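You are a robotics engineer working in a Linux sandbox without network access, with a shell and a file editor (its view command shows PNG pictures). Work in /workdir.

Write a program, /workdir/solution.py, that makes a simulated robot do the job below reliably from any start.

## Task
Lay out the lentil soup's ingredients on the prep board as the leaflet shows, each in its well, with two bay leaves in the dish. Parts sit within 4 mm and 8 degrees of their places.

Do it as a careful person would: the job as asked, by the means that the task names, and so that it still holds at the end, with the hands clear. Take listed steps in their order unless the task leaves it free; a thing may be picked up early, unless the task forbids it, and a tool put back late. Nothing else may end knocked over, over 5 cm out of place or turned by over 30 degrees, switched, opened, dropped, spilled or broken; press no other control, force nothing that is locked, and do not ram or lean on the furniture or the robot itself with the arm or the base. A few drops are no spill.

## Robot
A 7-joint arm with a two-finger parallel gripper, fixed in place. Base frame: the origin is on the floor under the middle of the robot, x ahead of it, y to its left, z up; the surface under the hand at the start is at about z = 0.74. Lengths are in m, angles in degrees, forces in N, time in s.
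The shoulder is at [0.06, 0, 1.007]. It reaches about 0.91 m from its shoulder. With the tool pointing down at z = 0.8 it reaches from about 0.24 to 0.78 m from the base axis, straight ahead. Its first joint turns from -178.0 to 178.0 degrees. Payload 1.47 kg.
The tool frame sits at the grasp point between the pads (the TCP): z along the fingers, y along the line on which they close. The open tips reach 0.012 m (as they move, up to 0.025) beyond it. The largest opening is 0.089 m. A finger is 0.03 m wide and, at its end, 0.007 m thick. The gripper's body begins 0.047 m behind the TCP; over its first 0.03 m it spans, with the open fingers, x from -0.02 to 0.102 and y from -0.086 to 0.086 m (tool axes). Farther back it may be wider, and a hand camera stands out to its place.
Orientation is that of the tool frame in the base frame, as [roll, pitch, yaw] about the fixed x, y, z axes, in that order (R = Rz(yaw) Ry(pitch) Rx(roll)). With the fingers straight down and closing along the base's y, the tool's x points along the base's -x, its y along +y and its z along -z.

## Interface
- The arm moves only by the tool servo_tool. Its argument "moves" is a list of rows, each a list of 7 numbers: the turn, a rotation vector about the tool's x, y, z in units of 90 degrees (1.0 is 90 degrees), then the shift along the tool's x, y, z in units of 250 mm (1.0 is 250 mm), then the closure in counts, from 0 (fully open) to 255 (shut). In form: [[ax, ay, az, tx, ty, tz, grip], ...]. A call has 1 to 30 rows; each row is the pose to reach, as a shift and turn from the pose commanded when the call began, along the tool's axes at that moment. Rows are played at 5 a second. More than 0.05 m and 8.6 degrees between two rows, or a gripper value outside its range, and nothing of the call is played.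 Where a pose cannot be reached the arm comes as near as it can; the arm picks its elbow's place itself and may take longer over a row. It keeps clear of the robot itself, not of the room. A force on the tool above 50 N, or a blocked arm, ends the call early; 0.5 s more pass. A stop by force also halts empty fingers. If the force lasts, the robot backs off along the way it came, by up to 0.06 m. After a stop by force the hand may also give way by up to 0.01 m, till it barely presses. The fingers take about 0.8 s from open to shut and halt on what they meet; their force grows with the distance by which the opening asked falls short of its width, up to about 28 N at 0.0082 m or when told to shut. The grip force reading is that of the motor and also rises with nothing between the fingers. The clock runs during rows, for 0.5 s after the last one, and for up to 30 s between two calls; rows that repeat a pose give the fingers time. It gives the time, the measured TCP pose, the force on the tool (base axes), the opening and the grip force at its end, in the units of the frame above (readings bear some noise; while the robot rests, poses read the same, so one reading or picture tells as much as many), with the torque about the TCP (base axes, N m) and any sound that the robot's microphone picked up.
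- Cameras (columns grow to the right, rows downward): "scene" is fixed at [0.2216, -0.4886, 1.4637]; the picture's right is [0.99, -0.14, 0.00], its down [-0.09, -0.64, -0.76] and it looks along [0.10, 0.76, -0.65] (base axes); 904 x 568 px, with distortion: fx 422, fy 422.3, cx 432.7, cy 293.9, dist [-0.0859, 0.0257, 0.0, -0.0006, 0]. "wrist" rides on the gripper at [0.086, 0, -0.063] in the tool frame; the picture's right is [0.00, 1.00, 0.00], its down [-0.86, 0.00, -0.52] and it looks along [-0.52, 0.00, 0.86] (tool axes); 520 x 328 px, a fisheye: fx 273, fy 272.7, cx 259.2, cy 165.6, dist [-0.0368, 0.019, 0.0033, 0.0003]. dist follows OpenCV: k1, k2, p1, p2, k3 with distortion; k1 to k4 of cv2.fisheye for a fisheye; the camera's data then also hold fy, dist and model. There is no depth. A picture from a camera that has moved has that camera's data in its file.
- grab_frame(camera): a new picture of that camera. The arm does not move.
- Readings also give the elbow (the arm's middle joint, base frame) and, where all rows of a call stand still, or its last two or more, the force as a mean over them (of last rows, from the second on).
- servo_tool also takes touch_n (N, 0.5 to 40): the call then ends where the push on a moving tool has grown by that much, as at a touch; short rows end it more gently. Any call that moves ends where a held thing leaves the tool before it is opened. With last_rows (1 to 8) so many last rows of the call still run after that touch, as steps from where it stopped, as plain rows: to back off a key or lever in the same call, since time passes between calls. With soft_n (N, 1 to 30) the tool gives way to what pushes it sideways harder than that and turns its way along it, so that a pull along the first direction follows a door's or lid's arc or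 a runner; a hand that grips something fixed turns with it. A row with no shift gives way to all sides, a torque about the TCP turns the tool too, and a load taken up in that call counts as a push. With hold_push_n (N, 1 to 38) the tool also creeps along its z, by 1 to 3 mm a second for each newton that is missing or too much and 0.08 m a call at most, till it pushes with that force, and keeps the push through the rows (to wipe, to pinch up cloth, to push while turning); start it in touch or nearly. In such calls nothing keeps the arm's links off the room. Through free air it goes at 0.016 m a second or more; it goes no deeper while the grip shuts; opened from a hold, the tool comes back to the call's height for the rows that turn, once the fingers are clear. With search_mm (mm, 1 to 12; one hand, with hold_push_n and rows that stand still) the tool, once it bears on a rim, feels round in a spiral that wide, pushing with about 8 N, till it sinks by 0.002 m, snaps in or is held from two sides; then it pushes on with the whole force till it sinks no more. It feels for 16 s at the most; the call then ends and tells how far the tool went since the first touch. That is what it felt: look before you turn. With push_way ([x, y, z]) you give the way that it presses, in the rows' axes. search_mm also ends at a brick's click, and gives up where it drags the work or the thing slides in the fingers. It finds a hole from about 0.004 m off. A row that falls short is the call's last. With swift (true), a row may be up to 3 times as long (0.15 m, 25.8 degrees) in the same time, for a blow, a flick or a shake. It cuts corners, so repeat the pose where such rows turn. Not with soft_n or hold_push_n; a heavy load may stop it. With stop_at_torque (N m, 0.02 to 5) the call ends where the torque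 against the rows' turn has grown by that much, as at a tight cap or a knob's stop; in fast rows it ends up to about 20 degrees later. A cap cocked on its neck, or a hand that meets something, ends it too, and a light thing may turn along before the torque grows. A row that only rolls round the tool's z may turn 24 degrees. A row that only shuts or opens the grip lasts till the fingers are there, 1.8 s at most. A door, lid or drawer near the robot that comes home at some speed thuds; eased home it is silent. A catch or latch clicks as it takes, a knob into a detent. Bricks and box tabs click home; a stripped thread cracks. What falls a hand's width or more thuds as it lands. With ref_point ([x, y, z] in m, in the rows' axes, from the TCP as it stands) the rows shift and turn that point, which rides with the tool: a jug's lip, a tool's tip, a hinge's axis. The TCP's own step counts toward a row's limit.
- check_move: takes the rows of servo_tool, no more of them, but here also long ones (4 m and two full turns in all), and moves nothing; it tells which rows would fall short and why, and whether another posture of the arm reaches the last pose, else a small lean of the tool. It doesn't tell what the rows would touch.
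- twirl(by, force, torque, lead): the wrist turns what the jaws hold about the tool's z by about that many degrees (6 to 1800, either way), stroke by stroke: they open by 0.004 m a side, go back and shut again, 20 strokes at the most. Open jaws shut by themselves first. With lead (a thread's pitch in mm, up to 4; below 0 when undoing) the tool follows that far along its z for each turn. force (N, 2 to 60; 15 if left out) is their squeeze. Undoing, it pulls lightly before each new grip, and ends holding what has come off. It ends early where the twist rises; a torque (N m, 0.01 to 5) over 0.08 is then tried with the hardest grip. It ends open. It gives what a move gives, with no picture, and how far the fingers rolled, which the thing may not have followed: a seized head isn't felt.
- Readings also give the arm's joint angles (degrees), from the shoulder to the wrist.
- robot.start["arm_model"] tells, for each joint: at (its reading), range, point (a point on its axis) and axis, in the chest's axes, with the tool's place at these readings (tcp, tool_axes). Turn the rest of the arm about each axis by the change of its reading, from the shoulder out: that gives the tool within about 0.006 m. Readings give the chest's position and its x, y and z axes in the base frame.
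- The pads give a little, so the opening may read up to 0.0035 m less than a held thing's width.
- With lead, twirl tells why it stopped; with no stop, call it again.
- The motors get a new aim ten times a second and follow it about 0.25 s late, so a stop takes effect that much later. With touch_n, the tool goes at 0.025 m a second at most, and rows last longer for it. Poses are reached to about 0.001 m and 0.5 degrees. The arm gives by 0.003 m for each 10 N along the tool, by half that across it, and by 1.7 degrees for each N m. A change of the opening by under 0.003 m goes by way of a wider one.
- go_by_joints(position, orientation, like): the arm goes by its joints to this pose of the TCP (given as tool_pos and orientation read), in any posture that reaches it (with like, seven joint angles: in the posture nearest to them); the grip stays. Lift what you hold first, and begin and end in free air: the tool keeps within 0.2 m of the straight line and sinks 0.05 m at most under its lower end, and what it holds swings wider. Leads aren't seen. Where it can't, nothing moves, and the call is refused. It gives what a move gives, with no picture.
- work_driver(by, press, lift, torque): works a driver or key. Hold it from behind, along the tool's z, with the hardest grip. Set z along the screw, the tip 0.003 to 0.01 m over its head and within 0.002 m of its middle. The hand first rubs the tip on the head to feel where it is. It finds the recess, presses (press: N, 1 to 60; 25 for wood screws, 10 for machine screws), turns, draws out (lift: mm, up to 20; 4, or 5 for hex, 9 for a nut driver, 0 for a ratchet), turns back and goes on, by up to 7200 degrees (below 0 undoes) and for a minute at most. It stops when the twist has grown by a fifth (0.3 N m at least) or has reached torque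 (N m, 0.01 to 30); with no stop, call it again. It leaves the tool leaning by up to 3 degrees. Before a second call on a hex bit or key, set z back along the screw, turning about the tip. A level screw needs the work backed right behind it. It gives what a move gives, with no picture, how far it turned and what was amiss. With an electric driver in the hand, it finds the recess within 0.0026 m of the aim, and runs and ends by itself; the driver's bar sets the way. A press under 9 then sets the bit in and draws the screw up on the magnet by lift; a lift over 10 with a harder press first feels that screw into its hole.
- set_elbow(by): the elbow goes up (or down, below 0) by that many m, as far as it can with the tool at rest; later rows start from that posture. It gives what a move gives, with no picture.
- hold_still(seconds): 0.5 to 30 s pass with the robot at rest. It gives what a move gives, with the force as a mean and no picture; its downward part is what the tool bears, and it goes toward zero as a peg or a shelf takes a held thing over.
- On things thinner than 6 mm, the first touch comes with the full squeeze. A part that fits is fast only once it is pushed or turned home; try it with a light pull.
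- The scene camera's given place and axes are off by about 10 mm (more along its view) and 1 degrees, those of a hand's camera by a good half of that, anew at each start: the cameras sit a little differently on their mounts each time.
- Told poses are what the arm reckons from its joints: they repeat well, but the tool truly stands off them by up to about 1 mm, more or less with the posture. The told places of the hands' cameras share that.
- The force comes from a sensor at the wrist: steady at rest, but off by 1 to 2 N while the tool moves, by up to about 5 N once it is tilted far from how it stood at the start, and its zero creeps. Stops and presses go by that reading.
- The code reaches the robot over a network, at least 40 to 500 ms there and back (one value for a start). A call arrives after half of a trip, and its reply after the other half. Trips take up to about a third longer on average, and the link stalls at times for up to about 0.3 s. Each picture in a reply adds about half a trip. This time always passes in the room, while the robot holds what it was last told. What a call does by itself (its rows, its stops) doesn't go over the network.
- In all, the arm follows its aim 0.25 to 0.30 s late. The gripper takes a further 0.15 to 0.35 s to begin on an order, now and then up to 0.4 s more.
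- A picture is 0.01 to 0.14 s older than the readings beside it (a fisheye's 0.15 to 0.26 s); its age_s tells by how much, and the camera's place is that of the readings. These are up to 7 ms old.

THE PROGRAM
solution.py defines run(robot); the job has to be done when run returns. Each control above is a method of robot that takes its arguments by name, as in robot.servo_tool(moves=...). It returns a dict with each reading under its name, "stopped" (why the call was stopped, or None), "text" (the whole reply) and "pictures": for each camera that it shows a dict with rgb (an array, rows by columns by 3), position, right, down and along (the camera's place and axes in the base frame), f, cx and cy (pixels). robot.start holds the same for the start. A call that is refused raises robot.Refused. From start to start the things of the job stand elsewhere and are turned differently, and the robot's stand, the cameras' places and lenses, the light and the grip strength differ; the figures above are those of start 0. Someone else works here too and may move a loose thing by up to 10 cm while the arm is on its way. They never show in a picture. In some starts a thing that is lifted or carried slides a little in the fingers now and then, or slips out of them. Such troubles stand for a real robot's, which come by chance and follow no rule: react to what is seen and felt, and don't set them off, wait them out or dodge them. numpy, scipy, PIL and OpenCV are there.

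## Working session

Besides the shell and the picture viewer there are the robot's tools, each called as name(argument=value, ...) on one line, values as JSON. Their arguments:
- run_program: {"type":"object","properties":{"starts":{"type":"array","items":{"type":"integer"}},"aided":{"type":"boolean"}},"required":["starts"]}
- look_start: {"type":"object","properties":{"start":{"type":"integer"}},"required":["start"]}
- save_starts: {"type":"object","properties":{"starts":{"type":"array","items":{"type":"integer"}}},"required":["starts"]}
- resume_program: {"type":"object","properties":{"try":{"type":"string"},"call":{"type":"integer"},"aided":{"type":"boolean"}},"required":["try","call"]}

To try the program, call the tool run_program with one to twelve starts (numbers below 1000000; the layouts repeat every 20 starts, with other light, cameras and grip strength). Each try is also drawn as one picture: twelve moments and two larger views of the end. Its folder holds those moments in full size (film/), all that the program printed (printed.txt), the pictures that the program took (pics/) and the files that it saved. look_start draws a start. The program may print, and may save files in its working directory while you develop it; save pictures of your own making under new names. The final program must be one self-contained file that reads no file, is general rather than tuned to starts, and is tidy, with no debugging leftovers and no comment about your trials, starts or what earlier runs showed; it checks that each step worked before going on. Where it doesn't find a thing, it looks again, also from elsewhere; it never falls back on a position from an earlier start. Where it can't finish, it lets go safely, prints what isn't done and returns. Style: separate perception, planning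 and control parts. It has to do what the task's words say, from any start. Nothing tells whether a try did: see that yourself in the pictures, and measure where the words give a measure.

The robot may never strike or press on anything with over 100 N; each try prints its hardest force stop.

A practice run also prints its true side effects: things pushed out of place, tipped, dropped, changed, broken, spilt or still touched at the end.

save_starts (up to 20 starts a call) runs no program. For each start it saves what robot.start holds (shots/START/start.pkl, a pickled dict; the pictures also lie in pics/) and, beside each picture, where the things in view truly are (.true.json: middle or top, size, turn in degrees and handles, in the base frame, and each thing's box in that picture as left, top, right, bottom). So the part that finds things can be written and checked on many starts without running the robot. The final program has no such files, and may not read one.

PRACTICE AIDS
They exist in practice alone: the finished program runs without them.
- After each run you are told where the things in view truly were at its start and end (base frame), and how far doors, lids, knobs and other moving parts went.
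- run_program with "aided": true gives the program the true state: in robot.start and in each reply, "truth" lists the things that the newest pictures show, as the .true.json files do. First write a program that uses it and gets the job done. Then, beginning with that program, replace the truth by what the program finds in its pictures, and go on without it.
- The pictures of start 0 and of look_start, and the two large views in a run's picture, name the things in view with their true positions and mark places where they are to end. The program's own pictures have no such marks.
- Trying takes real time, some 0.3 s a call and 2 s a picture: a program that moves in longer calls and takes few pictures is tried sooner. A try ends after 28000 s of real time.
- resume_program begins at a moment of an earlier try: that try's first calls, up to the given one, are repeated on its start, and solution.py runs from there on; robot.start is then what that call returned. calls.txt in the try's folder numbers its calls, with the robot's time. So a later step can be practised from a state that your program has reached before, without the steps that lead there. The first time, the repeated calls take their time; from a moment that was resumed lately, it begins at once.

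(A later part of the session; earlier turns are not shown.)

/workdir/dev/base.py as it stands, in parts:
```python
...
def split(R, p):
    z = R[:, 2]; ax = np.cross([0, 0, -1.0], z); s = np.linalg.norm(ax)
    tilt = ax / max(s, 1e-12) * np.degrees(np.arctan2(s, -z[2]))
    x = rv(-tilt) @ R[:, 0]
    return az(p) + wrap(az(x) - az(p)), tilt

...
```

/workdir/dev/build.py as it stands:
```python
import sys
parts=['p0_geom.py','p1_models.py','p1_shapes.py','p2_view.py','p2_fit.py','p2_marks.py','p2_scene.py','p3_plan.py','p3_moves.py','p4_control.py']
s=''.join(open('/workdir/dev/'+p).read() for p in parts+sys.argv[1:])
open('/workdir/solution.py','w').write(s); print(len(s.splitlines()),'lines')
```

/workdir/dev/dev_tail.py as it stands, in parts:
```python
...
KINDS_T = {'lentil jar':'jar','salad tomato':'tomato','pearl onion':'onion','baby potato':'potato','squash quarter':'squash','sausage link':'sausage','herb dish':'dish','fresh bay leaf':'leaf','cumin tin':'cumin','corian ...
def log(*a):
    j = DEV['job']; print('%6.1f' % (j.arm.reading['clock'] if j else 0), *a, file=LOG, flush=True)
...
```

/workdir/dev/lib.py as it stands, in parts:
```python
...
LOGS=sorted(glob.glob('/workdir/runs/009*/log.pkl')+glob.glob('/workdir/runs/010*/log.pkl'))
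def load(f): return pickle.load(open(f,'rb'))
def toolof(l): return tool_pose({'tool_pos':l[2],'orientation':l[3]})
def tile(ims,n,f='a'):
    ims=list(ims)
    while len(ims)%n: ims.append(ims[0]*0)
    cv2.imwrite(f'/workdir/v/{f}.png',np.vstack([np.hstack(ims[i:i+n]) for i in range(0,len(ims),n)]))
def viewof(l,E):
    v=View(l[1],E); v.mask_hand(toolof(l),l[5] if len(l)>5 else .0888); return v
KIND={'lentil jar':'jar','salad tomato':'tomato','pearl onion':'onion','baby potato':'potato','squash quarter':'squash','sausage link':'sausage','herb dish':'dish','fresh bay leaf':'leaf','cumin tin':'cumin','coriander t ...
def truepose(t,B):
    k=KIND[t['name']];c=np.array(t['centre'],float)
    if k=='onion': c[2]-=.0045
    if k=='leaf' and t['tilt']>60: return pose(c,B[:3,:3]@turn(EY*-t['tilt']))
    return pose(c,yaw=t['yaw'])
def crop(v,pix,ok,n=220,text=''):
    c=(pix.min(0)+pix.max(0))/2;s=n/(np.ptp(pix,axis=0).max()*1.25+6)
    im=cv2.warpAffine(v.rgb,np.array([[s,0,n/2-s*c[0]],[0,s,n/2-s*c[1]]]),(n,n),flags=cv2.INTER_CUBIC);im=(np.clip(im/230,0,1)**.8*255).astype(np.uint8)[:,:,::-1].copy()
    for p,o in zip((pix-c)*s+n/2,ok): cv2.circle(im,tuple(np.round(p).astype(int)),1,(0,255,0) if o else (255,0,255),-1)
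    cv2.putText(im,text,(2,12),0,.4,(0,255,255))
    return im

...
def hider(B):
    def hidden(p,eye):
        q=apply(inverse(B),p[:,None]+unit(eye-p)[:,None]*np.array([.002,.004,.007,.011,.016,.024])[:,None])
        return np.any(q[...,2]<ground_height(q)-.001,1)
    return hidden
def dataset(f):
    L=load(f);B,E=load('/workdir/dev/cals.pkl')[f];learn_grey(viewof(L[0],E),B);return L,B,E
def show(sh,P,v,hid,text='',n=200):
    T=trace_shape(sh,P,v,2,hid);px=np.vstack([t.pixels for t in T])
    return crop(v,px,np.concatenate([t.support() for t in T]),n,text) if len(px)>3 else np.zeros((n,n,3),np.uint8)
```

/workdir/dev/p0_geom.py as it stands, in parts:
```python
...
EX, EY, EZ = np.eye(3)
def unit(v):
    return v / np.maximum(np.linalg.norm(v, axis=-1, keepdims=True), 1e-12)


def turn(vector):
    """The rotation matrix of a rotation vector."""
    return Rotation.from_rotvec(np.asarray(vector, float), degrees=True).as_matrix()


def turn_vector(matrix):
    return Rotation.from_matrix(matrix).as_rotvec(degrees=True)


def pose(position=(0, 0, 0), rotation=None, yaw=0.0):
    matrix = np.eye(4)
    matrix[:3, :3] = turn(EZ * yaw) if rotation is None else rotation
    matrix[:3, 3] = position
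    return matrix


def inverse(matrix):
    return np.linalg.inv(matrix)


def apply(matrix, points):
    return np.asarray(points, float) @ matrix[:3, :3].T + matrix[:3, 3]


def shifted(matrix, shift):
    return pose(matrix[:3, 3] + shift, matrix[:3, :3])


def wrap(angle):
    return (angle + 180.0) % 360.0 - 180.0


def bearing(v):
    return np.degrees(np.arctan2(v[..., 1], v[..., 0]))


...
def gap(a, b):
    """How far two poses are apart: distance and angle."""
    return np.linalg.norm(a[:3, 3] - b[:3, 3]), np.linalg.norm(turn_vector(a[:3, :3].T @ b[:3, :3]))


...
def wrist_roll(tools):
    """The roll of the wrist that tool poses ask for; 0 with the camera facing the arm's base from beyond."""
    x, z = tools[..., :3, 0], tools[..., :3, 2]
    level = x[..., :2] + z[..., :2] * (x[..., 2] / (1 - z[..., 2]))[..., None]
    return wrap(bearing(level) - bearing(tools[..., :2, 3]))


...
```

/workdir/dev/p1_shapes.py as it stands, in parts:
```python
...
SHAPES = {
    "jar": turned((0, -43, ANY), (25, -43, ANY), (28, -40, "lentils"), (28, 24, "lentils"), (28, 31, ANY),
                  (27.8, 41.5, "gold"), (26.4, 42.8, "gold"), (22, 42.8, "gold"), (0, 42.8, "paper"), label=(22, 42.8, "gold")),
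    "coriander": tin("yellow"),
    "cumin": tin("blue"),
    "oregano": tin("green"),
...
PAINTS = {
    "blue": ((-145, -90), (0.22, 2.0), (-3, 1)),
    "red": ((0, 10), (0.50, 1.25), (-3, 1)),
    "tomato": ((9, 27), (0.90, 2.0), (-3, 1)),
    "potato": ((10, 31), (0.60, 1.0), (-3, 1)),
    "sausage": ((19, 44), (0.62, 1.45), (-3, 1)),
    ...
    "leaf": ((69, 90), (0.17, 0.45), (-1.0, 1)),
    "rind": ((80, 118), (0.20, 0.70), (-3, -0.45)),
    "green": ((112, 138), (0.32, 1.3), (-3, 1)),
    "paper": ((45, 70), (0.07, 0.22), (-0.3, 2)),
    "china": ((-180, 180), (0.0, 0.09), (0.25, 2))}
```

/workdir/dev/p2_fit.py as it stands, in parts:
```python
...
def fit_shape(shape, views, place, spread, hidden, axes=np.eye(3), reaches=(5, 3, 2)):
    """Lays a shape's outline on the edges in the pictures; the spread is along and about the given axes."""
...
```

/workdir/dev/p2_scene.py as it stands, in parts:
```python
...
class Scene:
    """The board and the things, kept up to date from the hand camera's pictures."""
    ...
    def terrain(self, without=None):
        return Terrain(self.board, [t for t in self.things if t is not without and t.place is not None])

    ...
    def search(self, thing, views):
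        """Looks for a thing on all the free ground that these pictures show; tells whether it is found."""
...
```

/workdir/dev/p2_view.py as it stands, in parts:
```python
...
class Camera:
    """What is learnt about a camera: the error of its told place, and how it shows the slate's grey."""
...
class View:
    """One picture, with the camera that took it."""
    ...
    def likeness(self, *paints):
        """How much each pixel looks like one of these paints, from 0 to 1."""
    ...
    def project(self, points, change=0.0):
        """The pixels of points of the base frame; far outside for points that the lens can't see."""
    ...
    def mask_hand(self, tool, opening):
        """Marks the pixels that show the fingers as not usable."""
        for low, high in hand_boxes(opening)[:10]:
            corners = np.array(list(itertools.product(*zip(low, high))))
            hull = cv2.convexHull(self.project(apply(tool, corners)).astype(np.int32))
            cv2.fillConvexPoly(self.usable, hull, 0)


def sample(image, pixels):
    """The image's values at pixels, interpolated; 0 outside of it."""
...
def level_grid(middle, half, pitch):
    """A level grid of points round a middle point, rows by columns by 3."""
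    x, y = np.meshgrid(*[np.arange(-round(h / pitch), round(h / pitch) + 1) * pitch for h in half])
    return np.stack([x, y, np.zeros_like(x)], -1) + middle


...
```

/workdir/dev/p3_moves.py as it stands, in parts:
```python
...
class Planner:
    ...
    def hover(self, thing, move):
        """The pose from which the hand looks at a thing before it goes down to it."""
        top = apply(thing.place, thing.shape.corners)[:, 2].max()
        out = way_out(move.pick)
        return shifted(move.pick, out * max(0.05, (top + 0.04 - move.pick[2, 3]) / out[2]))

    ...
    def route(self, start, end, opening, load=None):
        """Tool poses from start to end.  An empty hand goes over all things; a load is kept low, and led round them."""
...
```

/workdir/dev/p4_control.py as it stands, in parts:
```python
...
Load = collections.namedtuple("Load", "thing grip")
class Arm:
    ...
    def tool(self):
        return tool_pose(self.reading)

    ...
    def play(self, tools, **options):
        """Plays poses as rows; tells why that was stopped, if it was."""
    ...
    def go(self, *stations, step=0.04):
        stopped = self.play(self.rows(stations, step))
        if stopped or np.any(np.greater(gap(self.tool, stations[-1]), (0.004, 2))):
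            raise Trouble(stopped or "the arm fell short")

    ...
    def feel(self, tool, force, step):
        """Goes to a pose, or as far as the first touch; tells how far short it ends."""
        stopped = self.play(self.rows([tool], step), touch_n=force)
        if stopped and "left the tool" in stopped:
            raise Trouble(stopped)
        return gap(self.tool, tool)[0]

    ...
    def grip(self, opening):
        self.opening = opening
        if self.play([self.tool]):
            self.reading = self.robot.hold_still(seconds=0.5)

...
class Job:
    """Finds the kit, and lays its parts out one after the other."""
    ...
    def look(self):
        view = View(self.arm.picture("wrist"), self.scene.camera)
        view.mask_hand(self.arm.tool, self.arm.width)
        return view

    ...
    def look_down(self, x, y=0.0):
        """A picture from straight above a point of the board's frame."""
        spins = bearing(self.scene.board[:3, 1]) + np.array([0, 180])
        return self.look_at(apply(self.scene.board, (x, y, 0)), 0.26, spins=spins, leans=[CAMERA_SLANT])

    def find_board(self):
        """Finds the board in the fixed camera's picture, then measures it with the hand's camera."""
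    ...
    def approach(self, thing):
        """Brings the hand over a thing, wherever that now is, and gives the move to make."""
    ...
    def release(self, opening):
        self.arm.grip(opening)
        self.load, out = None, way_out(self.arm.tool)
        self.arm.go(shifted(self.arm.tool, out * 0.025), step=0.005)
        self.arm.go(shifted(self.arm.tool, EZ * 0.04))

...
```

```bash
cd /workdir/dev && cat >> lib.py <<'E'

class Run:
    def __init__(s,name):
        s.d=load(f'/workdir/runs/{name}/log.pkl');s.pics=s.d['pics'];s.board=s.d['board'];s.cam=Camera();s.cam.error=s.d['error'];s.cam.grey=s.d['grey']
    def view(s,i):
        p=s.pics[i];v=View({**p['pic'],'rgb':cv2.imdecode(p['pic']['rgb'],1)},s.cam);v.mask_hand(p['tool'],p['width']);return v
    def scene(s,i):
        S=Scene();S.board=s.board;S.camera=s.cam
        for t in S.things: t.place=s.pics[i]['places'][t.name]
        return S
    def true(s,i,kind,near=None):
        p=s.pics[i];ts=[t for t in p['truth'] if KIND.get(t['name'])==kind]
        if not ts: return None
        return min(ts,key=lambda t:np.linalg.norm((p['tool'][:3,3] if near is None else near)-t['centre']))
def named(S,n): return [t for t in S.things if t.name==n][0]
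def bgr(v): return (np.clip(v.rgb/230,0,1)**.8*255).astype(np.uint8)[:,:,::-1].copy()
E
cat > l3.py <<'E'
from lib import *
r=Run(sys.argv[1]);k=sys.argv[2];ims=[];ims2=[]
for i in map(int,sys.argv[3:]):
    v=r.view(i);t=r.true(i,k);P=truepose(t,r.board);px=v.project(apply(P,SHAPES[k].corners))
    ims.append(crop(v,px,[],260,f'{i} {r.pics[i]["tag"]}'))
    w=View.__new__(View);w.rgb=np.dstack([v.likeness(*SHAPES[k].paints)*230]*3);ims2.append(crop(w,px,[],260))
tile(ims+ims2,len(ims))
E
python3 l3.py 011_start7 tomato 86 87 88 90 101 110
```

```text
(no output)
```

View /workdir/v/a.png

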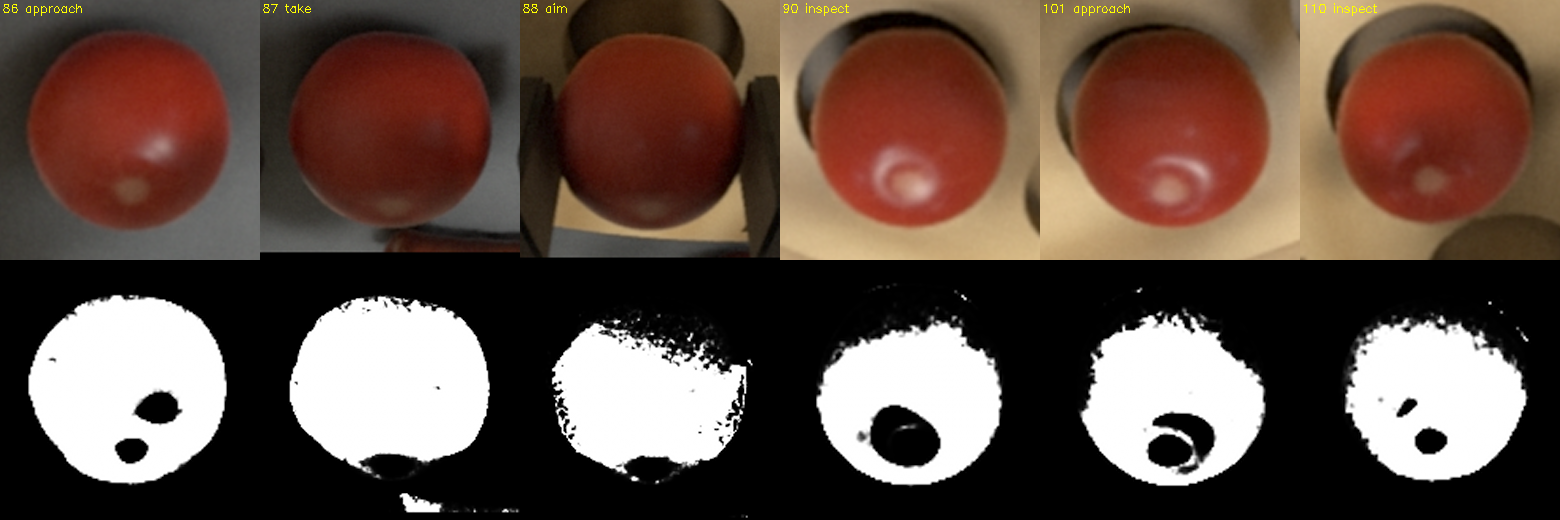

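```bash
cd /workdir/dev && cat > col3.py <<'E'
from lib import *
D=collections.defaultdict(list)
def add(v,k,P,B,tag):
    sh=SHAPES[k];sp=apply(P,sh.spots*.97);n=sh.normals@P[:3,:3].T;px=v.project(sp)
    ok=(np.sum(n*unit(v.eye-sp),1)>.3)&(sample(v.usable,px)>.99)&~hider(B)(sp,v.eye)
    c=np.array([sample(x,px) for x in v.colours]).T
    for p in sh.paints:
        m=ok&(sh.spot_paints==p)
        if m.sum()>5: D[p,tag].append((c[m],sample(v.likeness(p),px[m]).mean()))
for f in LOGS:
    L,B,E=dataset(f)
    for l in L:
        if l[0] not in('hover','over','left'): continue
        name=l[6][:-1];k=KIND[name];T=toolof(l);tr=[t for t in l[4] if t['name']==name]
        if not tr or (k=='leaf' and l[0]=='over'): continue
        t=min(tr,key=lambda t:np.linalg.norm(T[:3,3]-t['centre']))
        if t['tilt']>15: continue
        add(viewof(l,E),k,truepose(t,B),B,'slate' if l[0]=='hover' else 'board')
for n in ('011_start0','011_start2','011_start7'):
    r=Run(n)
    for i,p in enumerate(r.pics):
        if p['tag'] in('inspect','aim') and p['cur']:
            k=p['cur'].split()[-1];t=r.true(i,k)
            if t and t['tilt']<15: add(r.view(i),k,truepose(t,r.board),r.board,'board')
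for key in sorted(D):
    c=np.vstack([x[0] for x in D[key]]);l=[x[1] for x in D[key]];q=np.percentile(c,[3,15,50,85,97],axis=0)
    print(' '.join(key).ljust(14),'like min %.2f med %.2f'%(min(l),np.median(l)),'H',q[:,0].round(),'S',q[:,1].round(2),'L',q[:,2].round(1),PAINTS[key[0]])
r=Run('011_start7');cs=[]
for n in ('011_start0','011_start2','011_start7'):
  r=Run(n)
  for i in (0,1,9,14,19):
    v=r.view(i);g=level_grid(np.zeros(3),(.175,.12),.004).reshape(-1,3);px=v.project(apply(r.board,g));px=px[sample(v.usable,px)>.99];cs.append(np.array([sample(x,px) for x in v.colours]).T)
print('BOARD',np.percentile(np.vstack(cs),[3,15,50,85,97],axis=0).T.round(2))
E
python3 col3.py
```

```text
blue board     like min 0.26 med 0.54 H [-131. -124. -103.   15.   53.] S [0.08 0.13 0.26 0.44 0.56] L [-1.5 -1.1 -0.8 -0.4  0.1] ((-145, -90), (0.22, 2.0), (-3, 1))
blue slate     like min 0.87 med 0.90 H [-136. -133. -128. -115.  -80.] S [0.14 0.29 0.56 0.66 0.73] L [-1.4 -1.1 -0.7 -0.2  0.2] ((-145, -90), (0.22, 2.0), (-3, 1))
china board    like min 0.79 med 0.92 H [36. 45. 51. 57. 63.] S [0.03 0.04 0.06 0.09 0.12] L [-0.   0.2  0.5  0.7  0.9] ((-180, 180), (0.0, 0.09), (0.25, 2))
china slate    like min 0.85 med 0.96 H [35. 44. 52. 59. 65.] S [0.03 0.04 0.06 0.08 0.09] L [0.  0.2 0.4 0.7 0.8] ((-180, 180), (0.0, 0.09), (0.25, 2))
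gold board     like min 0.64 med 0.81 H [59. 66. 70. 72. 75.] S [0.2  0.43 0.75 0.93 1.08] L [-0.8 -0.7 -0.4  0.1  0.8] ((66, 77), (0.52, 1.4), (-1.2, 2))
gold slate     like min 0.38 med 0.62 H [47. 64. 71. 75. 91.] S [0.07 0.25 0.58 0.89 1.  ] L [-0.8 -0.7 -0.2  0.9  1.1] ((66, 77), (0.52, 1.4), (-1.2, 2))
green board    like min 0.25 med 0.41 H [ 72.  84. 106. 126. 131.] S [0.36 0.51 0.76 0.89 1.  ] L [-1.6 -1.2 -0.8 -0.3  0.1] ((112, 138), (0.32, 1.3), (-3, 1))
green slate    like min 0.74 med 0.92 H [ 95. 116. 127. 131. 133.] S [0.27 0.43 0.75 0.85 0.92] L [-1.  -0.8 -0.6 -0.4 -0.1] ((112, 138), (0.32, 1.3), (-3, 1))
leaf board     like min 0.82 med 0.90 H [68. 75. 78. 80. 82.] S [0.08 0.16 0.2  0.22 0.26] L [0.  0.2 0.4 0.5 0.7] ((69, 90), (0.17, 0.45), (-1.0, 1))
lentils board  like min 0.52 med 1.00 H [56. 58. 60. 63. 65.] S [0.28 0.39 0.52 0.6  0.7 ] L [-0.9 -0.4 -0.2 -0.   0.1] ((48, 66), (0.22, 0.65), (-1.0, 1))
onion board    like min 0.82 med 0.98 H [52. 54. 57. 59. 61.] S [0.34 0.38 0.43 0.5  0.57] L [-1.  -0.5 -0.2  0.1  0.3] ((46, 63), (0.22, 0.55), (-0.8, 2))
onion slate    like min 0.99 med 1.00 H [53. 55. 57. 59. 60.] S [0.29 0.33 0.39 0.46 0.51] L [-0.4 -0.1  0.   0.2  0.3] ((46, 63), (0.22, 0.55), (-0.8, 2))
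paper board    like min 0.58 med 0.94 H [52. 55. 58. 60. 63.] S [0.09 0.15 0.18 0.22 0.3 ] L [-0.6 -0.3  0.1  0.3  0.7] ((45, 70), (0.07, 0.22), (-0.3, 2))
paper slate    like min 0.82 med 0.93 H [ 2. 52. 57. 60. 63.] S [0.04 0.07 0.17 0.21 0.26] L [-0.3 -0.   0.2  0.8  1.1] ((45, 70), (0.07, 0.22), (-0.3, 2))
potato board   like min 0.82 med 0.97 H [11. 15. 21. 28. 32.] S [0.64 0.71 0.8  0.91 0.99] L [-1.7 -1.1 -0.7 -0.2  0. ] ((10, 31), (0.6, 1.0), (-3, 1))
potato slate   like min 0.94 med 0.98 H [14. 16. 21. 26. 32.] S [0.65 0.74 0.83 0.9  0.95] L [-1.1 -0.9 -0.7 -0.5 -0.3] ((10, 31), (0.6, 1.0), (-3, 1))
rind board     like min 0.58 med 0.76 H [ 65.  73.  87. 103. 116.] S [0.14 0.28 0.42 0.58 0.7 ] L [-1.7 -1.3 -1.  -0.8 -0.4] ((80, 118), (0.2, 0.7), (-3, -0.45))
rind slate     like min 0.91 med 0.94 H [ 74.  81.  98. 111. 115.] S [0.16 0.22 0.31 0.37 0.41] L [-1.4 -1.3 -1.1 -0.9 -0.6] ((80, 118), (0.2, 0.7), (-3, -0.45))
sausage board  like min 0.78 med 0.90 H [16. 27. 34. 41. 46.] S [0.56 0.8  1.03 1.21 1.37] L [-1.9 -1.1 -0.7 -0.4 -0.1] ((19, 44), (0.62, 1.45), (-3, 1))
sausage slate  like min 0.86 med 0.88 H [12. 20. 28. 34. 38.] S [0.48 0.68 0.91 1.05 1.13] L [-1.  -0.8 -0.5 -0.1  0.2] ((19, 44), (0.62, 1.45), (-3, 1))
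tomato board   like min 0.62 med 0.72 H [ 8. 15. 21. 30. 36.] S [0.69 1.01 1.25 1.45 1.6 ] L [-1.8 -1.3 -0.9 -0.6 -0.2] ((9, 27), (0.9, 2.0), (-3, 1))
tomato slate   like min 0.86 med 0.93 H [ 8. 13. 17. 21. 25.] S [0.68 1.05 1.23 1.49 1.71] L [-1.6 -1.2 -0.9 -0.5 -0.2] ((9, 27), (0.9, 2.0), (-3, 1))
yellow board   like min 0.69 med 0.98 H [67. 73. 78. 80. 81.] S [0.53 0.88 1.46 1.76 1.98] L [-1.3 -0.9 -0.6 -0.2  0.4] ((71, 87), (0.7, 3.0), (-2, 2))
yellow slate   like min 0.08 med 0.89 H [36. 70. 78. 81. 82.] S [0.03 0.49 1.28 1.76 1.94] L [-0.9 -0.7 -0.5  0.2  0.7] ((71, 87), (0.7, 3.0), (-2, 2))
BOARD [[48.83 55.33 59.21 62.24 65.15]
 [ 0.26  0.36  0.44  0.53  0.84]
 [-0.86 -0.26  0.32  0.57  0.7 ]]
```

```bash
cd /workdir/dev && cat > t8.py <<'E'
from lib import *
ims=[]
for n in ('011_start0','011_start2','011_start7'):
    r=Run(n);idx=[i for i,p in enumerate(r.pics) if p['tag']=='inspect' and p['cur']=='sausage']
    for i in idx[::2]:
        V=[r.view(i),r.view(i+1)];S=r.scene(i);th=named(S,'sausage');t=r.true(i+1,'sausage');P=truepose(t,r.board);hid=S.terrain(th).hidden
        out=[]
        for roll in (0,-11):
            F=fit_shape(th.shape,V,P@pose(rotation=turn(EX*roll)),(.005,.005,.002,15,1,5),hid,P[:3,:3],(3,2,2))
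            out.append((turn_vector(P[:3,:3].T@F.place[:3,:3]).round(1),(apply(inverse(P),F.place[:3,3])*1000).round(1),round(F.quality,2)))
        print(n,i,t['tilt'],[round(float(bearing(apply(inverse(P),v.eye)))) for v in V],out)
        ims+=[show(th.shape,F.place,v,hid,str(t['tilt']),300) for v in V]
tile(ims,4)
E
python3 t8.py
```

```text
011_start0 87 10 [0, 106] [(array([-3.3,  0.3, -0.3]), array([0.1, 0.3, 0.3]), np.float64(0.78)), (array([-15.7,   0.2,  -0.3]), array([0.1, 0.3, 0.4]), np.float64(0.77))]
011_start0 92 11 [-178, 76] [(array([ 0.2, -0. ,  0.4]), array([-0.6,  0.1, -0.2]), np.float64(0.79)), (array([-13. ,   0.2,   0.4]), array([-0.5,  0.1, -0. ]), np.float64(0.77))]
011_start2 96 9 [-3, 105] [(array([-3.9,  0. ,  0.1]), array([-1. , -0.3,  0. ]), np.float64(0.72)), (array([-18.2,  -0.1,   0.1]), array([-1. , -0.4,  0.1]), np.float64(0.72))]
011_start2 101 11 [180, 72] [(array([-3.2, -0.2, -0.1]), array([-0.6, -0.2, -0.2]), np.float64(0.7)), (array([-20.3,   0.1,  -0.2]), array([-0.5, -0.2, -0.1]), np.float64(0.68))]
011_start7 142 0 [-1, 103] [(array([-2.6,  0.1,  0.3]), array([-0.2,  0.5,  0.3]), np.float64(0.77)), (array([-3.4,  0.1,  0.3]), array([-0.2,  0.4,  0.3]), np.float64(0.77))]
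```

View /workdir/v/a.png

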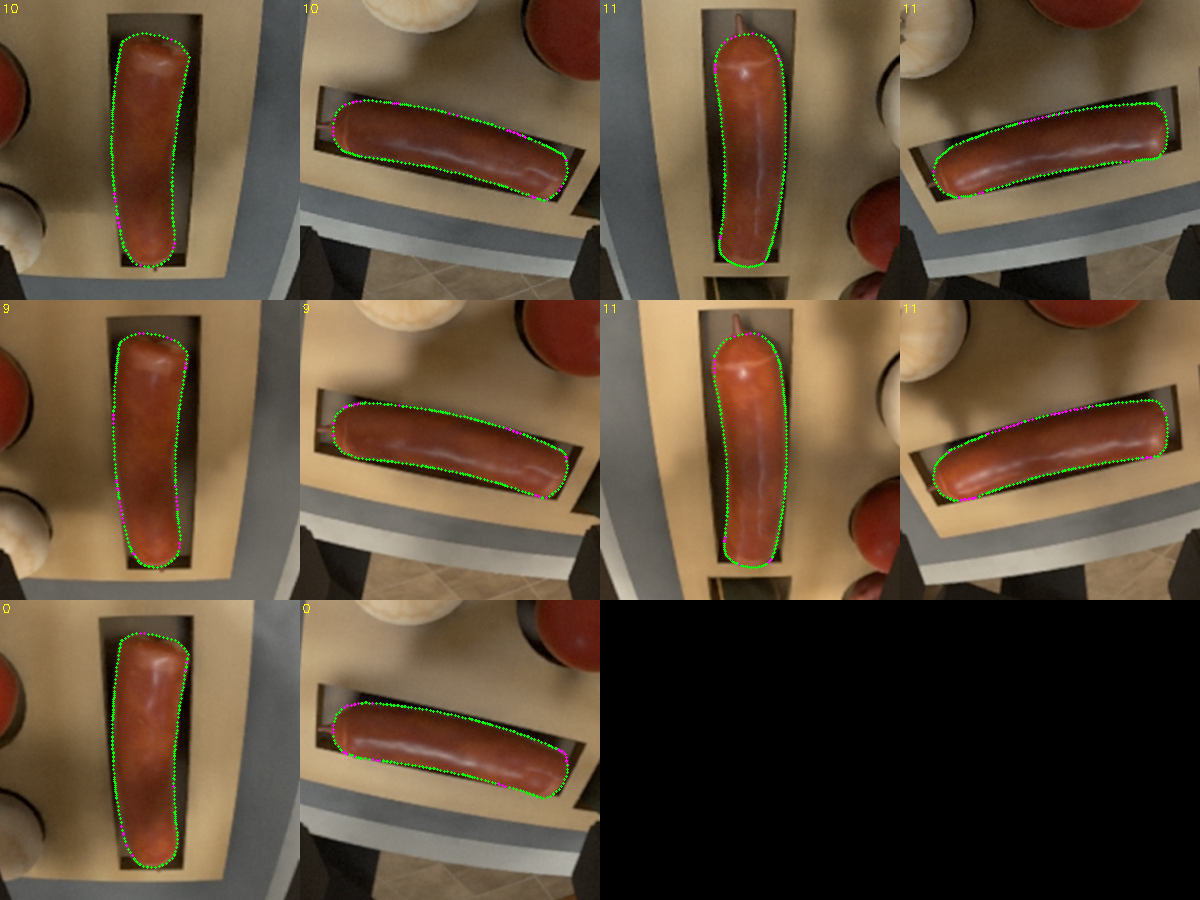

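```bash
cd /workdir/dev && python3 - <<'E'
s=open('p1_shapes.py').read()
s=s.replace('"tomato": ((9, 27), (0.90, 2.0), (-3, 1))','"tomato": ((8, 36), (0.90, 2.0), (-3, 1))')
s=s.replace('"green": ((112, 138), (0.32, 1.3), (-3, 1))','"green": ((86, 138), (0.42, 1.3), (-3, 1))')
s=s.replace('"rind": ((80, 118), (0.20, 0.70), (-3, -0.45))','"rind": ((73, 118), (0.18, 0.70), (-3, -0.45))')
s=s.replace('"blue": ((-145, -90), (0.22, 2.0), (-3, 1))','"blue": ((-145, -80), (0.14, 2.0), (-3, 0.5))')
s=s.replace('"china": ((-180, 180), (0.0, 0.09), (0.25, 2))','"china": ((-180, 180), (0.0, 0.10), (0.25, 2))')
open('p1_shapes.py','w').write(s)
E
cat > x1.py <<'E'

import os
START = int(os.getcwd().split('start')[-1]) if 'start' in os.getcwd() else -1
def tr(robot, kind, reading=None):
    T = (reading or DEV['job'].arm.reading).get('truth') or DEV['truth']
    ts = [t for t in T if KINDS_T.get(t['name']) == kind]
    return ts[0] if ts else None
def experiment(robot):
    j = Job(robot); a = j.arm; S = j.scene; log('start', START, os.getcwd())
    j.find_board(); v = j.look_down(-.32)
    for t in S.things:
        if t.kind in ('tomato', 'onion', 'potato', 'squash', 'sausage'): S.search(t, [v])
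    th = {t.name: t for t in S.things}
    # arrival
    T0 = a.tool; rng = np.random.default_rng(1)
    for size in (.0003, .0006, .001, .002, .005) * 2:
        d = unit(rng.normal(size=3)) * size; before = a.tool; a.play([shifted(before, d)] * 3)
        log('step', np.round(d * 1000, 2), 'got', np.round((a.tool[:3, 3] - before[:3, 3]) * 1000, 2), round(gap(before, a.tool)[1], 2))
    for _ in range(3):
        before = a.tool; a.play([before] * 2); log('zero got', np.round((a.tool[:3, 3] - before[:3, 3]) * 1000, 2), round(gap(before, a.tool)[1], 2))
    # tomato
    t = th['tomato']; DEV['cur'] = 'tomato'; move, _ = j.approach(t); a.go(move.pick, step=.01)
    base = a.tool
    for ang in (0, 15, 30, 45, 60, 75, 90, 0):
        a.go(pose(base[:3, 3], turn(EZ * ang * -np.sign(wrist_roll(base))) @ base[:3, :3])); a.grip(.0478); log('tomato dir', round(wrap(bearing(a.tool[:3, 1]) - bearing(S.board[:3, 0]))), a.width, a.reading['grip_force'], tr(robot, 'tomato')['yaw']); a.grip(.066)
    a.grip(.0475 - .0006 * (START % 6)); log('tomato hard', a.width, a.reading['grip_force']); a.grip(.066); a.grip(.0478); log('tomato again', a.width, a.reading['grip_force']); j.release(.07)
    # sausage
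    t = th['sausage']; DEV['cur'] = 'sausage'; tilt = 0
    for trial in range(9):
        variant = (trial + START) % 4
        move, _ = j.approach(t); a.go(j.planner.hover(t, move)); a.go(move.pick, step=.01); a.grip(.0252)
        j.load = Load(t, move.grip); goal = S.board @ t.goal
        if tilt > 5: goal = goal @ pose([0, .0015, 0], turn(EX * 11))
        drop = goal @ inverse(move.grip)
        a.go(*j.planner.route(a.tool, shifted(drop, EZ * .016), .028, j.load), step=.02); a.go(shifted(drop, EZ * .008))
        a.feel(shifted(drop, -EZ * .002), 3, .0015); seq = []
        def note():
            x = tr(robot, 'sausage'); seq.append((x['tilt'], round(float(apply(inverse(S.board), x['centre'])[1] * 1000), 1)))
        j.look(); note(); y = goal[:3, 1]; w = a.width
        if tilt > 5: a.grip(w + .002); note()
        elif variant == 1: a.go(shifted(a.tool, EZ * .001)); note()
        elif variant == 2: a.grip(w + .0013); note()
        elif variant == 3: a.grip(w + .0013); note(); a.go(shifted(a.tool, -y * .0012)); note()
        if tilt <= 5: a.grip(.038); note()
        j.release(a.opening); t.place = S.board @ t.goal; j.look(); note()
        log('SAUSAGE variant', variant if tilt <= 5 else 'fix', seq); tilt = seq[-1][0]
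E
python3 build.py dev_tail.py x1.py
```

```text
1591 lines
```

run_program(starts=[0,1,2,3,4,5], aided=true)

```text
start 0: the program ran to its end; ended at 315 s after 192 calls; force stops 0; side effects: none; picture: runs/012_start0/film.png
truly, at the start (base frame, m): prep board middle [0.528, 0.222, 0.762], turned -45.0 degrees; sausage link middle [0.199, 0.452, 0.766], turned 41.0 degrees; squash quarter middle [0.415, 0.491, 0.772], turned -37.0 degrees; baby potato middle [0.219, 0.374, 0.772], turned 25.0 degrees; baby potato middle [0.293, 0.334, 0.772], turned 60.0 degrees; pearl onion middle [0.323, 0.568, 0.778], turned -25.0 degrees; salad tomato middle [0.323, 0.434, 0.774], turned -45.0 degrees; lentil jar middle [0.786, 0.119, 0.795], turned -45.0 degrees; oregano tin middle [0.829, -0.036, 0.771], turned -45.0 degrees; cumin tin middle [0.712, 0.059, 0.771], turned -45.0 degrees; coriander tin middle [0.853, 0.059, 0.771], turned -45.0 degrees; herb dish middle [0.643, -0.034, 0.766], turned -45.0 degrees; fresh bay leaf middle [0.708, -0.121, 0.787], turned -50.0 degrees; fresh bay leaf middle [0.736, -0.15, 0.787], turned -50.0 degrees; slate board middle [0.528, 0.222, 0.759], turned -45.0 degrees
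truly, at the end (base frame, m): prep board middle [0.528, 0.222, 0.762], turned -45.0 degrees; sausage link middle [0.401, 0.235, 0.774], turned -45.0 degrees; squash quarter middle [0.415, 0.491, 0.772], turned -37.0 degrees; baby potato middle [0.219, 0.374, 0.772], turned 25.0 degrees; baby potato middle [0.293, 0.334, 0.772], turned 60.0 degrees; pearl onion middle [0.323, 0.568, 0.778], turned -25.0 degrees; salad tomato middle [0.323, 0.434, 0.774], turned -45.0 degrees; lentil jar middle [0.786, 0.119, 0.795], turned -45.0 degrees; oregano tin middle [0.829, -0.036, 0.771], turned -45.0 degrees; cumin tin middle [0.712, 0.059, 0.771], turned -45.0 degrees; coriander tin middle [0.853, 0.059, 0.771], turned -45.0 degrees; herb dish middle [0.643, -0.034, 0.766], turned -45.0 degrees; fresh bay leaf middle [0.708, -0.121, 0.787], turned -52.0 degrees; fresh bay leaf middle [0.736, -0.15, 0.787], turned -52.0 degrees; slate board middle [0.528, 0.222, 0.759], turned -45.0 degrees; recipe leaflet middle [0.76, 0.435, 0.873], turned -45.0 degrees

start 1: the program ran to its end; ended at 340 s after 194 calls; force stops 0; side effects: none; picture: runs/012_start1/film.png
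truly, at the start (base frame, m): prep board middle [0.528, 0.222, 0.762], turned -45.0 degrees; sausage link middle [0.199, 0.452, 0.766], turned 41.0 degrees; squash quarter middle [0.415, 0.491, 0.772], turned -37.0 degrees; baby potato middle [0.219, 0.374, 0.772], turned 25.0 degrees; baby potato middle [0.293, 0.334, 0.772], turned 60.0 degrees; pearl onion middle [0.323, 0.568, 0.778], turned -25.0 degrees; salad tomato middle [0.323, 0.434, 0.774], turned -45.0 degrees; lentil jar middle [0.786, 0.119, 0.795], turned -45.0 degrees; oregano tin middle [0.829, -0.036, 0.771], turned -45.0 degrees; cumin tin middle [0.712, 0.059, 0.771], turned -45.0 degrees; coriander tin middle [0.853, 0.059, 0.771], turned -45.0 degrees; herb dish middle [0.643, -0.034, 0.766], turned -45.0 degrees; fresh bay leaf middle [0.708, -0.121, 0.787], turned -50.0 degrees; fresh bay leaf middle [0.736, -0.15, 0.787], turned -50.0 degrees
truly, at the end (base frame, m): prep board middle [0.528, 0.222, 0.762], turned -45.0 degrees; sausage link middle [0.401, 0.236, 0.774], turned -45.0 degrees; squash quarter middle [0.415, 0.491, 0.772], turned -37.0 degrees; baby potato middle [0.219, 0.374, 0.772], turned 25.0 degrees; baby potato middle [0.293, 0.334, 0.772], turned 60.0 degrees; pearl onion middle [0.323, 0.568, 0.778], turned -25.0 degrees; salad tomato middle [0.324, 0.433, 0.774], turned -45.0 degrees; lentil jar middle [0.786, 0.119, 0.795], turned -45.0 degrees; oregano tin middle [0.829, -0.036, 0.771], turned -45.0 degrees; cumin tin middle [0.712, 0.059, 0.771], turned -45.0 degrees; coriander tin middle [0.853, 0.059, 0.771], turned -45.0 degrees; herb dish middle [0.643, -0.034, 0.766], turned -45.0 degrees; fresh bay leaf middle [0.708, -0.121, 0.787], turned -52.0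 degrees; fresh bay leaf middle [0.736, -0.15, 0.787], turned -52.0 degrees; slate board middle [0.528, 0.222, 0.759], turned -45.0 degrees; recipe leaflet middle [0.72, 0.458, 0.873], turned -44.0 degrees

start 2: the program ran to its end; ended at 320 s after 204 calls; force stops 0; side effects: none; picture: runs/012_start2/film.png
truly, at the start (base frame, m): prep board middle [0.539, 0.221, 0.762], turned -44.0 degrees; sausage link middle [0.207, 0.446, 0.766], turned 42.0 degrees; squash quarter middle [0.422, 0.488, 0.772], turned -36.0 degrees; baby potato middle [0.227, 0.368, 0.772], turned 26.0 degrees; baby potato middle [0.302, 0.329, 0.772], turned 61.0 degrees; pearl onion middle [0.329, 0.564, 0.778], turned -24.0 degrees; salad tomato middle [0.331, 0.43, 0.774], turned -44.0 degrees; lentil jar middle [0.799, 0.122, 0.795], turned -44.0 degrees; oregano tin middle [0.843, -0.033, 0.771], turned -44.0 degrees; cumin tin middle [0.725, 0.061, 0.771], turned -44.0 degrees; coriander tin middle [0.867, 0.063, 0.771], turned -44.0 degrees; herb dish middle [0.657, -0.034, 0.766], turned -44.0 degrees; fresh bay leaf middle [0.724, -0.12, 0.787], turned -49.0 degrees; fresh bay leaf middle [0.752, -0.148, 0.787], turned -49.0 degrees
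truly, at the end (base frame, m): prep board middle [0.539, 0.221, 0.762], turned -44.0 degrees; sausage link middle [0.411, 0.232, 0.774], turned -44.0 degrees; squash quarter middle [0.422, 0.488, 0.772], turned -36.0 degrees; baby potato middle [0.227, 0.368, 0.772], turned 26.0 degrees; baby potato middle [0.302, 0.329, 0.772], turned 61.0 degrees; pearl onion middle [0.329, 0.564, 0.778], turned -24.0 degrees; salad tomato middle [0.331, 0.43, 0.774], turned -44.0 degrees; lentil jar middle [0.799, 0.122, 0.795], turned -44.0 degrees; oregano tin middle [0.843, -0.033, 0.771], turned -44.0 degrees; cumin tin middle [0.725, 0.061, 0.771], turned -44.0 degrees; coriander tin middle [0.867, 0.063, 0.771], turned -44.0 degrees; herb dish middle [0.657, -0.034, 0.766], turned -44.0 degrees; fresh bay leaf middle [0.724, -0.12, 0.787], turned -51.0 degrees; fresh bay leaf middle [0.752, -0.148, 0.787], turned -51.0 degrees; slate board middle [0.539, 0.221, 0.759], turned -44.0 degrees; recipe leaflet middle [0.757, 0.436, 0.873], turned -45.0 degrees

start 3: the program ran to its end; ended at 271 s after 193 calls; force stops 0; side effects: none; picture: runs/012_start3/film.png
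truly, at the start (base frame, m): prep board middle [0.528, 0.222, 0.762], turned -45.0 degrees; sausage link middle [0.199, 0.452, 0.766], turned 41.0 degrees; squash quarter middle [0.415, 0.491, 0.772], turned -37.0 degrees; baby potato middle [0.219, 0.374, 0.772], turned 25.0 degrees; baby potato middle [0.293, 0.334, 0.772], turned 60.0 degrees; pearl onion middle [0.323, 0.568, 0.778], turned -25.0 degrees; salad tomato middle [0.323, 0.434, 0.774], turned -45.0 degrees; lentil jar middle [0.786, 0.119, 0.795], turned -45.0 degrees; oregano tin middle [0.829, -0.036, 0.771], turned -45.0 degrees; cumin tin middle [0.712, 0.059, 0.771], turned -45.0 degrees; coriander tin middle [0.853, 0.059, 0.771], turned -45.0 degrees; herb dish middle [0.643, -0.034, 0.766], turned -45.0 degrees; fresh bay leaf middle [0.708, -0.121, 0.787], turned -50.0 degrees; fresh bay leaf middle [0.736, -0.15, 0.787], turned -50.0 degrees
truly, at the end (base frame, m): prep board middle [0.528, 0.222, 0.762], turned -45.0 degrees; sausage link middle [0.4, 0.235, 0.774], turned -45.0 degrees; squash quarter middle [0.415, 0.491, 0.772], turned -37.0 degrees; baby potato middle [0.219, 0.374, 0.772], turned 25.0 degrees; baby potato middle [0.293, 0.334, 0.772], turned 60.0 degrees; pearl onion middle [0.323, 0.568, 0.778], turned -25.0 degrees; salad tomato middle [0.322, 0.434, 0.774], turned -46.0 degrees; lentil jar middle [0.786, 0.119, 0.795], turned -45.0 degrees; oregano tin middle [0.829, -0.036, 0.771], turned -45.0 degrees; cumin tin middle [0.712, 0.059, 0.771], turned -45.0 degrees; coriander tin middle [0.853, 0.059, 0.771], turned -45.0 degrees; herb dish middle [0.643, -0.034, 0.766], turned -45.0 degrees; fresh bay leaf middle [0.708, -0.121, 0.787], turned -52.0 degrees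; fresh bay leaf middle [0.736, -0.15, 0.787], turned -51.0 degrees; slate board middle [0.528, 0.222, 0.759], turned -45.0 degrees; recipe leaflet middle [0.706, 0.481, 0.873], turned -44.0 degrees

start 4: the program ran to its end; ended at 129 s after 66 calls; force stops 0; side effects: none; picture: runs/012_start4/film.png
truly, at the start (base frame, m): prep board middle [0.528, 0.222, 0.762], turned -45.0 degrees; sausage link middle [0.199, 0.452, 0.766], turned 41.0 degrees; squash quarter middle [0.415, 0.491, 0.772], turned -37.0 degrees; baby potato middle [0.218, 0.374, 0.772], turned 25.0 degrees; baby potato middle [0.293, 0.334, 0.772], turned 60.0 degrees; pearl onion middle [0.323, 0.568, 0.778], turned -25.0 degrees; salad tomato middle [0.323, 0.434, 0.774], turned -45.0 degrees; lentil jar middle [0.786, 0.119, 0.795], turned -45.0 degrees; oregano tin middle [0.829, -0.036, 0.771], turned -45.0 degrees; cumin tin middle [0.712, 0.059, 0.771], turned -45.0 degrees; coriander tin middle [0.853, 0.059, 0.771], turned -45.0 degrees; herb dish middle [0.643, -0.034, 0.766], turned -45.0 degrees; fresh bay leaf middle [0.708, -0.121, 0.787], turned -50.0 degrees; fresh bay leaf middle [0.736, -0.149, 0.787], turned -50.0 degrees; slate board middle [0.528, 0.222, 0.759], turned -45.0 degrees; recipe leaflet middle [0.753, 0.425, 0.873], turned -46.0 degrees
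truly, at the end (base frame, m): prep board middle [0.528, 0.222, 0.762], turned -45.0 degrees; sausage link middle [0.371, 0.393, 0.766], turned 3.0 degrees; squash quarter middle [0.415, 0.491, 0.772], turned -37.0 degrees; baby potato middle [0.218, 0.374, 0.772], turned 25.0 degrees; baby potato middle [0.293, 0.334, 0.772], turned 60.0 degrees; pearl onion middle [0.323, 0.568, 0.778], turned -25.0 degrees; salad tomato middle [0.323, 0.435, 0.774], turned -45.0 degrees; lentil jar middle [0.786, 0.119, 0.795], turned -45.0 degrees; oregano tin middle [0.829, -0.036, 0.771], turned -45.0 degrees; cumin tin middle [0.712, 0.059, 0.771], turned -45.0 degrees; coriander tin middle [0.853, 0.059, 0.771], turned -45.0 degrees; herb dish middle [0.643, -0.034, 0.766], turned -45.0 degrees; fresh bay leaf middle [0.708, -0.121, 0.787], turned -51.0 degrees; fresh bay leaf middle [0.736, -0.149, 0.787], turned -50.0 degrees; slate board middle [0.528, 0.222, 0.759], turned -45.0 degrees; recipe leaflet middle [0.753, 0.425, 0.873], turned -46.0 degrees
l last):
  File "solution.py", line 1540, in run
    try: globals().get('experiment', _run)(robot)
         ~~~~~~~~~~~~~~~~~~~~~~~~~~~~~~~~~^^^^^^^
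  File "solution.py", line 1580, in experiment
    a.go(*j.planner.route(a.tool, shifted(drop, EZ * .016), .028, j.load), step=.02); a.go(shifted(drop, EZ * .008))
    ~~~~^^^^^^^^^^^^^^^^^^^^^^^^^^^^^^^^^^^^^^^^^^^^^^^^^^^^^^^^^^^^^^^^^^^^^^^^^^^^
  File "solution.py", line 1207, in go
    raise Trouble(stopped or "the arm fell short")
<run_path>.Trouble: stopped in row 16: the held thing left the tool; the commanded pose is now the measured one

start 5: the program ran to its end; ended at 320 s after 193 calls; force stops 0; side effects: none; picture: runs/012_start5/film.png
truly, at the start (base frame, m): prep board middle [0.532, 0.224, 0.762], turned -45.0 degrees; sausage link middle [0.204, 0.455, 0.766], turned 41.0 degrees; squash quarter middle [0.42, 0.493, 0.772], turned -37.0 degrees; baby potato middle [0.223, 0.377, 0.772], turned 25.0 degrees; baby potato middle [0.298, 0.337, 0.772], turned 60.0 degrees; pearl onion middle [0.328, 0.571, 0.778], turned -25.0 degrees; salad tomato middle [0.328, 0.437, 0.774], turned -45.0 degrees; lentil jar middle [0.79, 0.121, 0.795], turned -45.0 degrees; oregano tin middle [0.833, -0.034, 0.771], turned -45.0 degrees; cumin tin middle [0.716, 0.061, 0.771], turned -45.0 degrees; coriander tin middle [0.857, 0.061, 0.771], turned -45.0 degrees; herb dish middle [0.647, -0.032, 0.766], turned -45.0 degrees; fresh bay leaf middle [0.712, -0.119, 0.787], turned -50.0 degrees; fresh bay leaf middle [0.74, -0.147, 0.787], turned -50.0 degrees; slate board middle [0.532, 0.224, 0.759], turned -45.0 degrees
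truly, at the end (base frame, m): prep board middle [0.533, 0.224, 0.762], turned -45.0 degrees; sausage link middle [0.407, 0.239, 0.774], turned -44.0 degrees; squash quarter middle [0.42, 0.493, 0.772], turned -37.0 degrees; baby potato middle [0.223, 0.377, 0.772], turned 25.0 degrees; baby potato middle [0.298, 0.337, 0.772], turned 60.0 degrees; pearl onion middle [0.328, 0.571, 0.778], turned -25.0 degrees; salad tomato middle [0.328, 0.436, 0.774], turned -45.0 degrees; lentil jar middle [0.79, 0.121, 0.795], turned -45.0 degrees; oregano tin middle [0.833, -0.034, 0.771], turned -45.0 degrees; cumin tin middle [0.716, 0.061, 0.771], turned -45.0 degrees; coriander tin middle [0.857, 0.061, 0.771], turned -45.0 degrees; herb dish middle [0.647, -0.032, 0.766], turned -45.0 degrees; fresh bay leaf middle [0.712, -0.119, 0.787], turned -52.0 degrees; fresh bay leaf middle [0.74, -0.148, 0.787], turned -52.0 degrees; slate board middle [0.532, 0.224, 0.759], turned -45.0 degrees; recipe leaflet middle [0.754, 0.437, 0.873], turned -43.0 degrees
```

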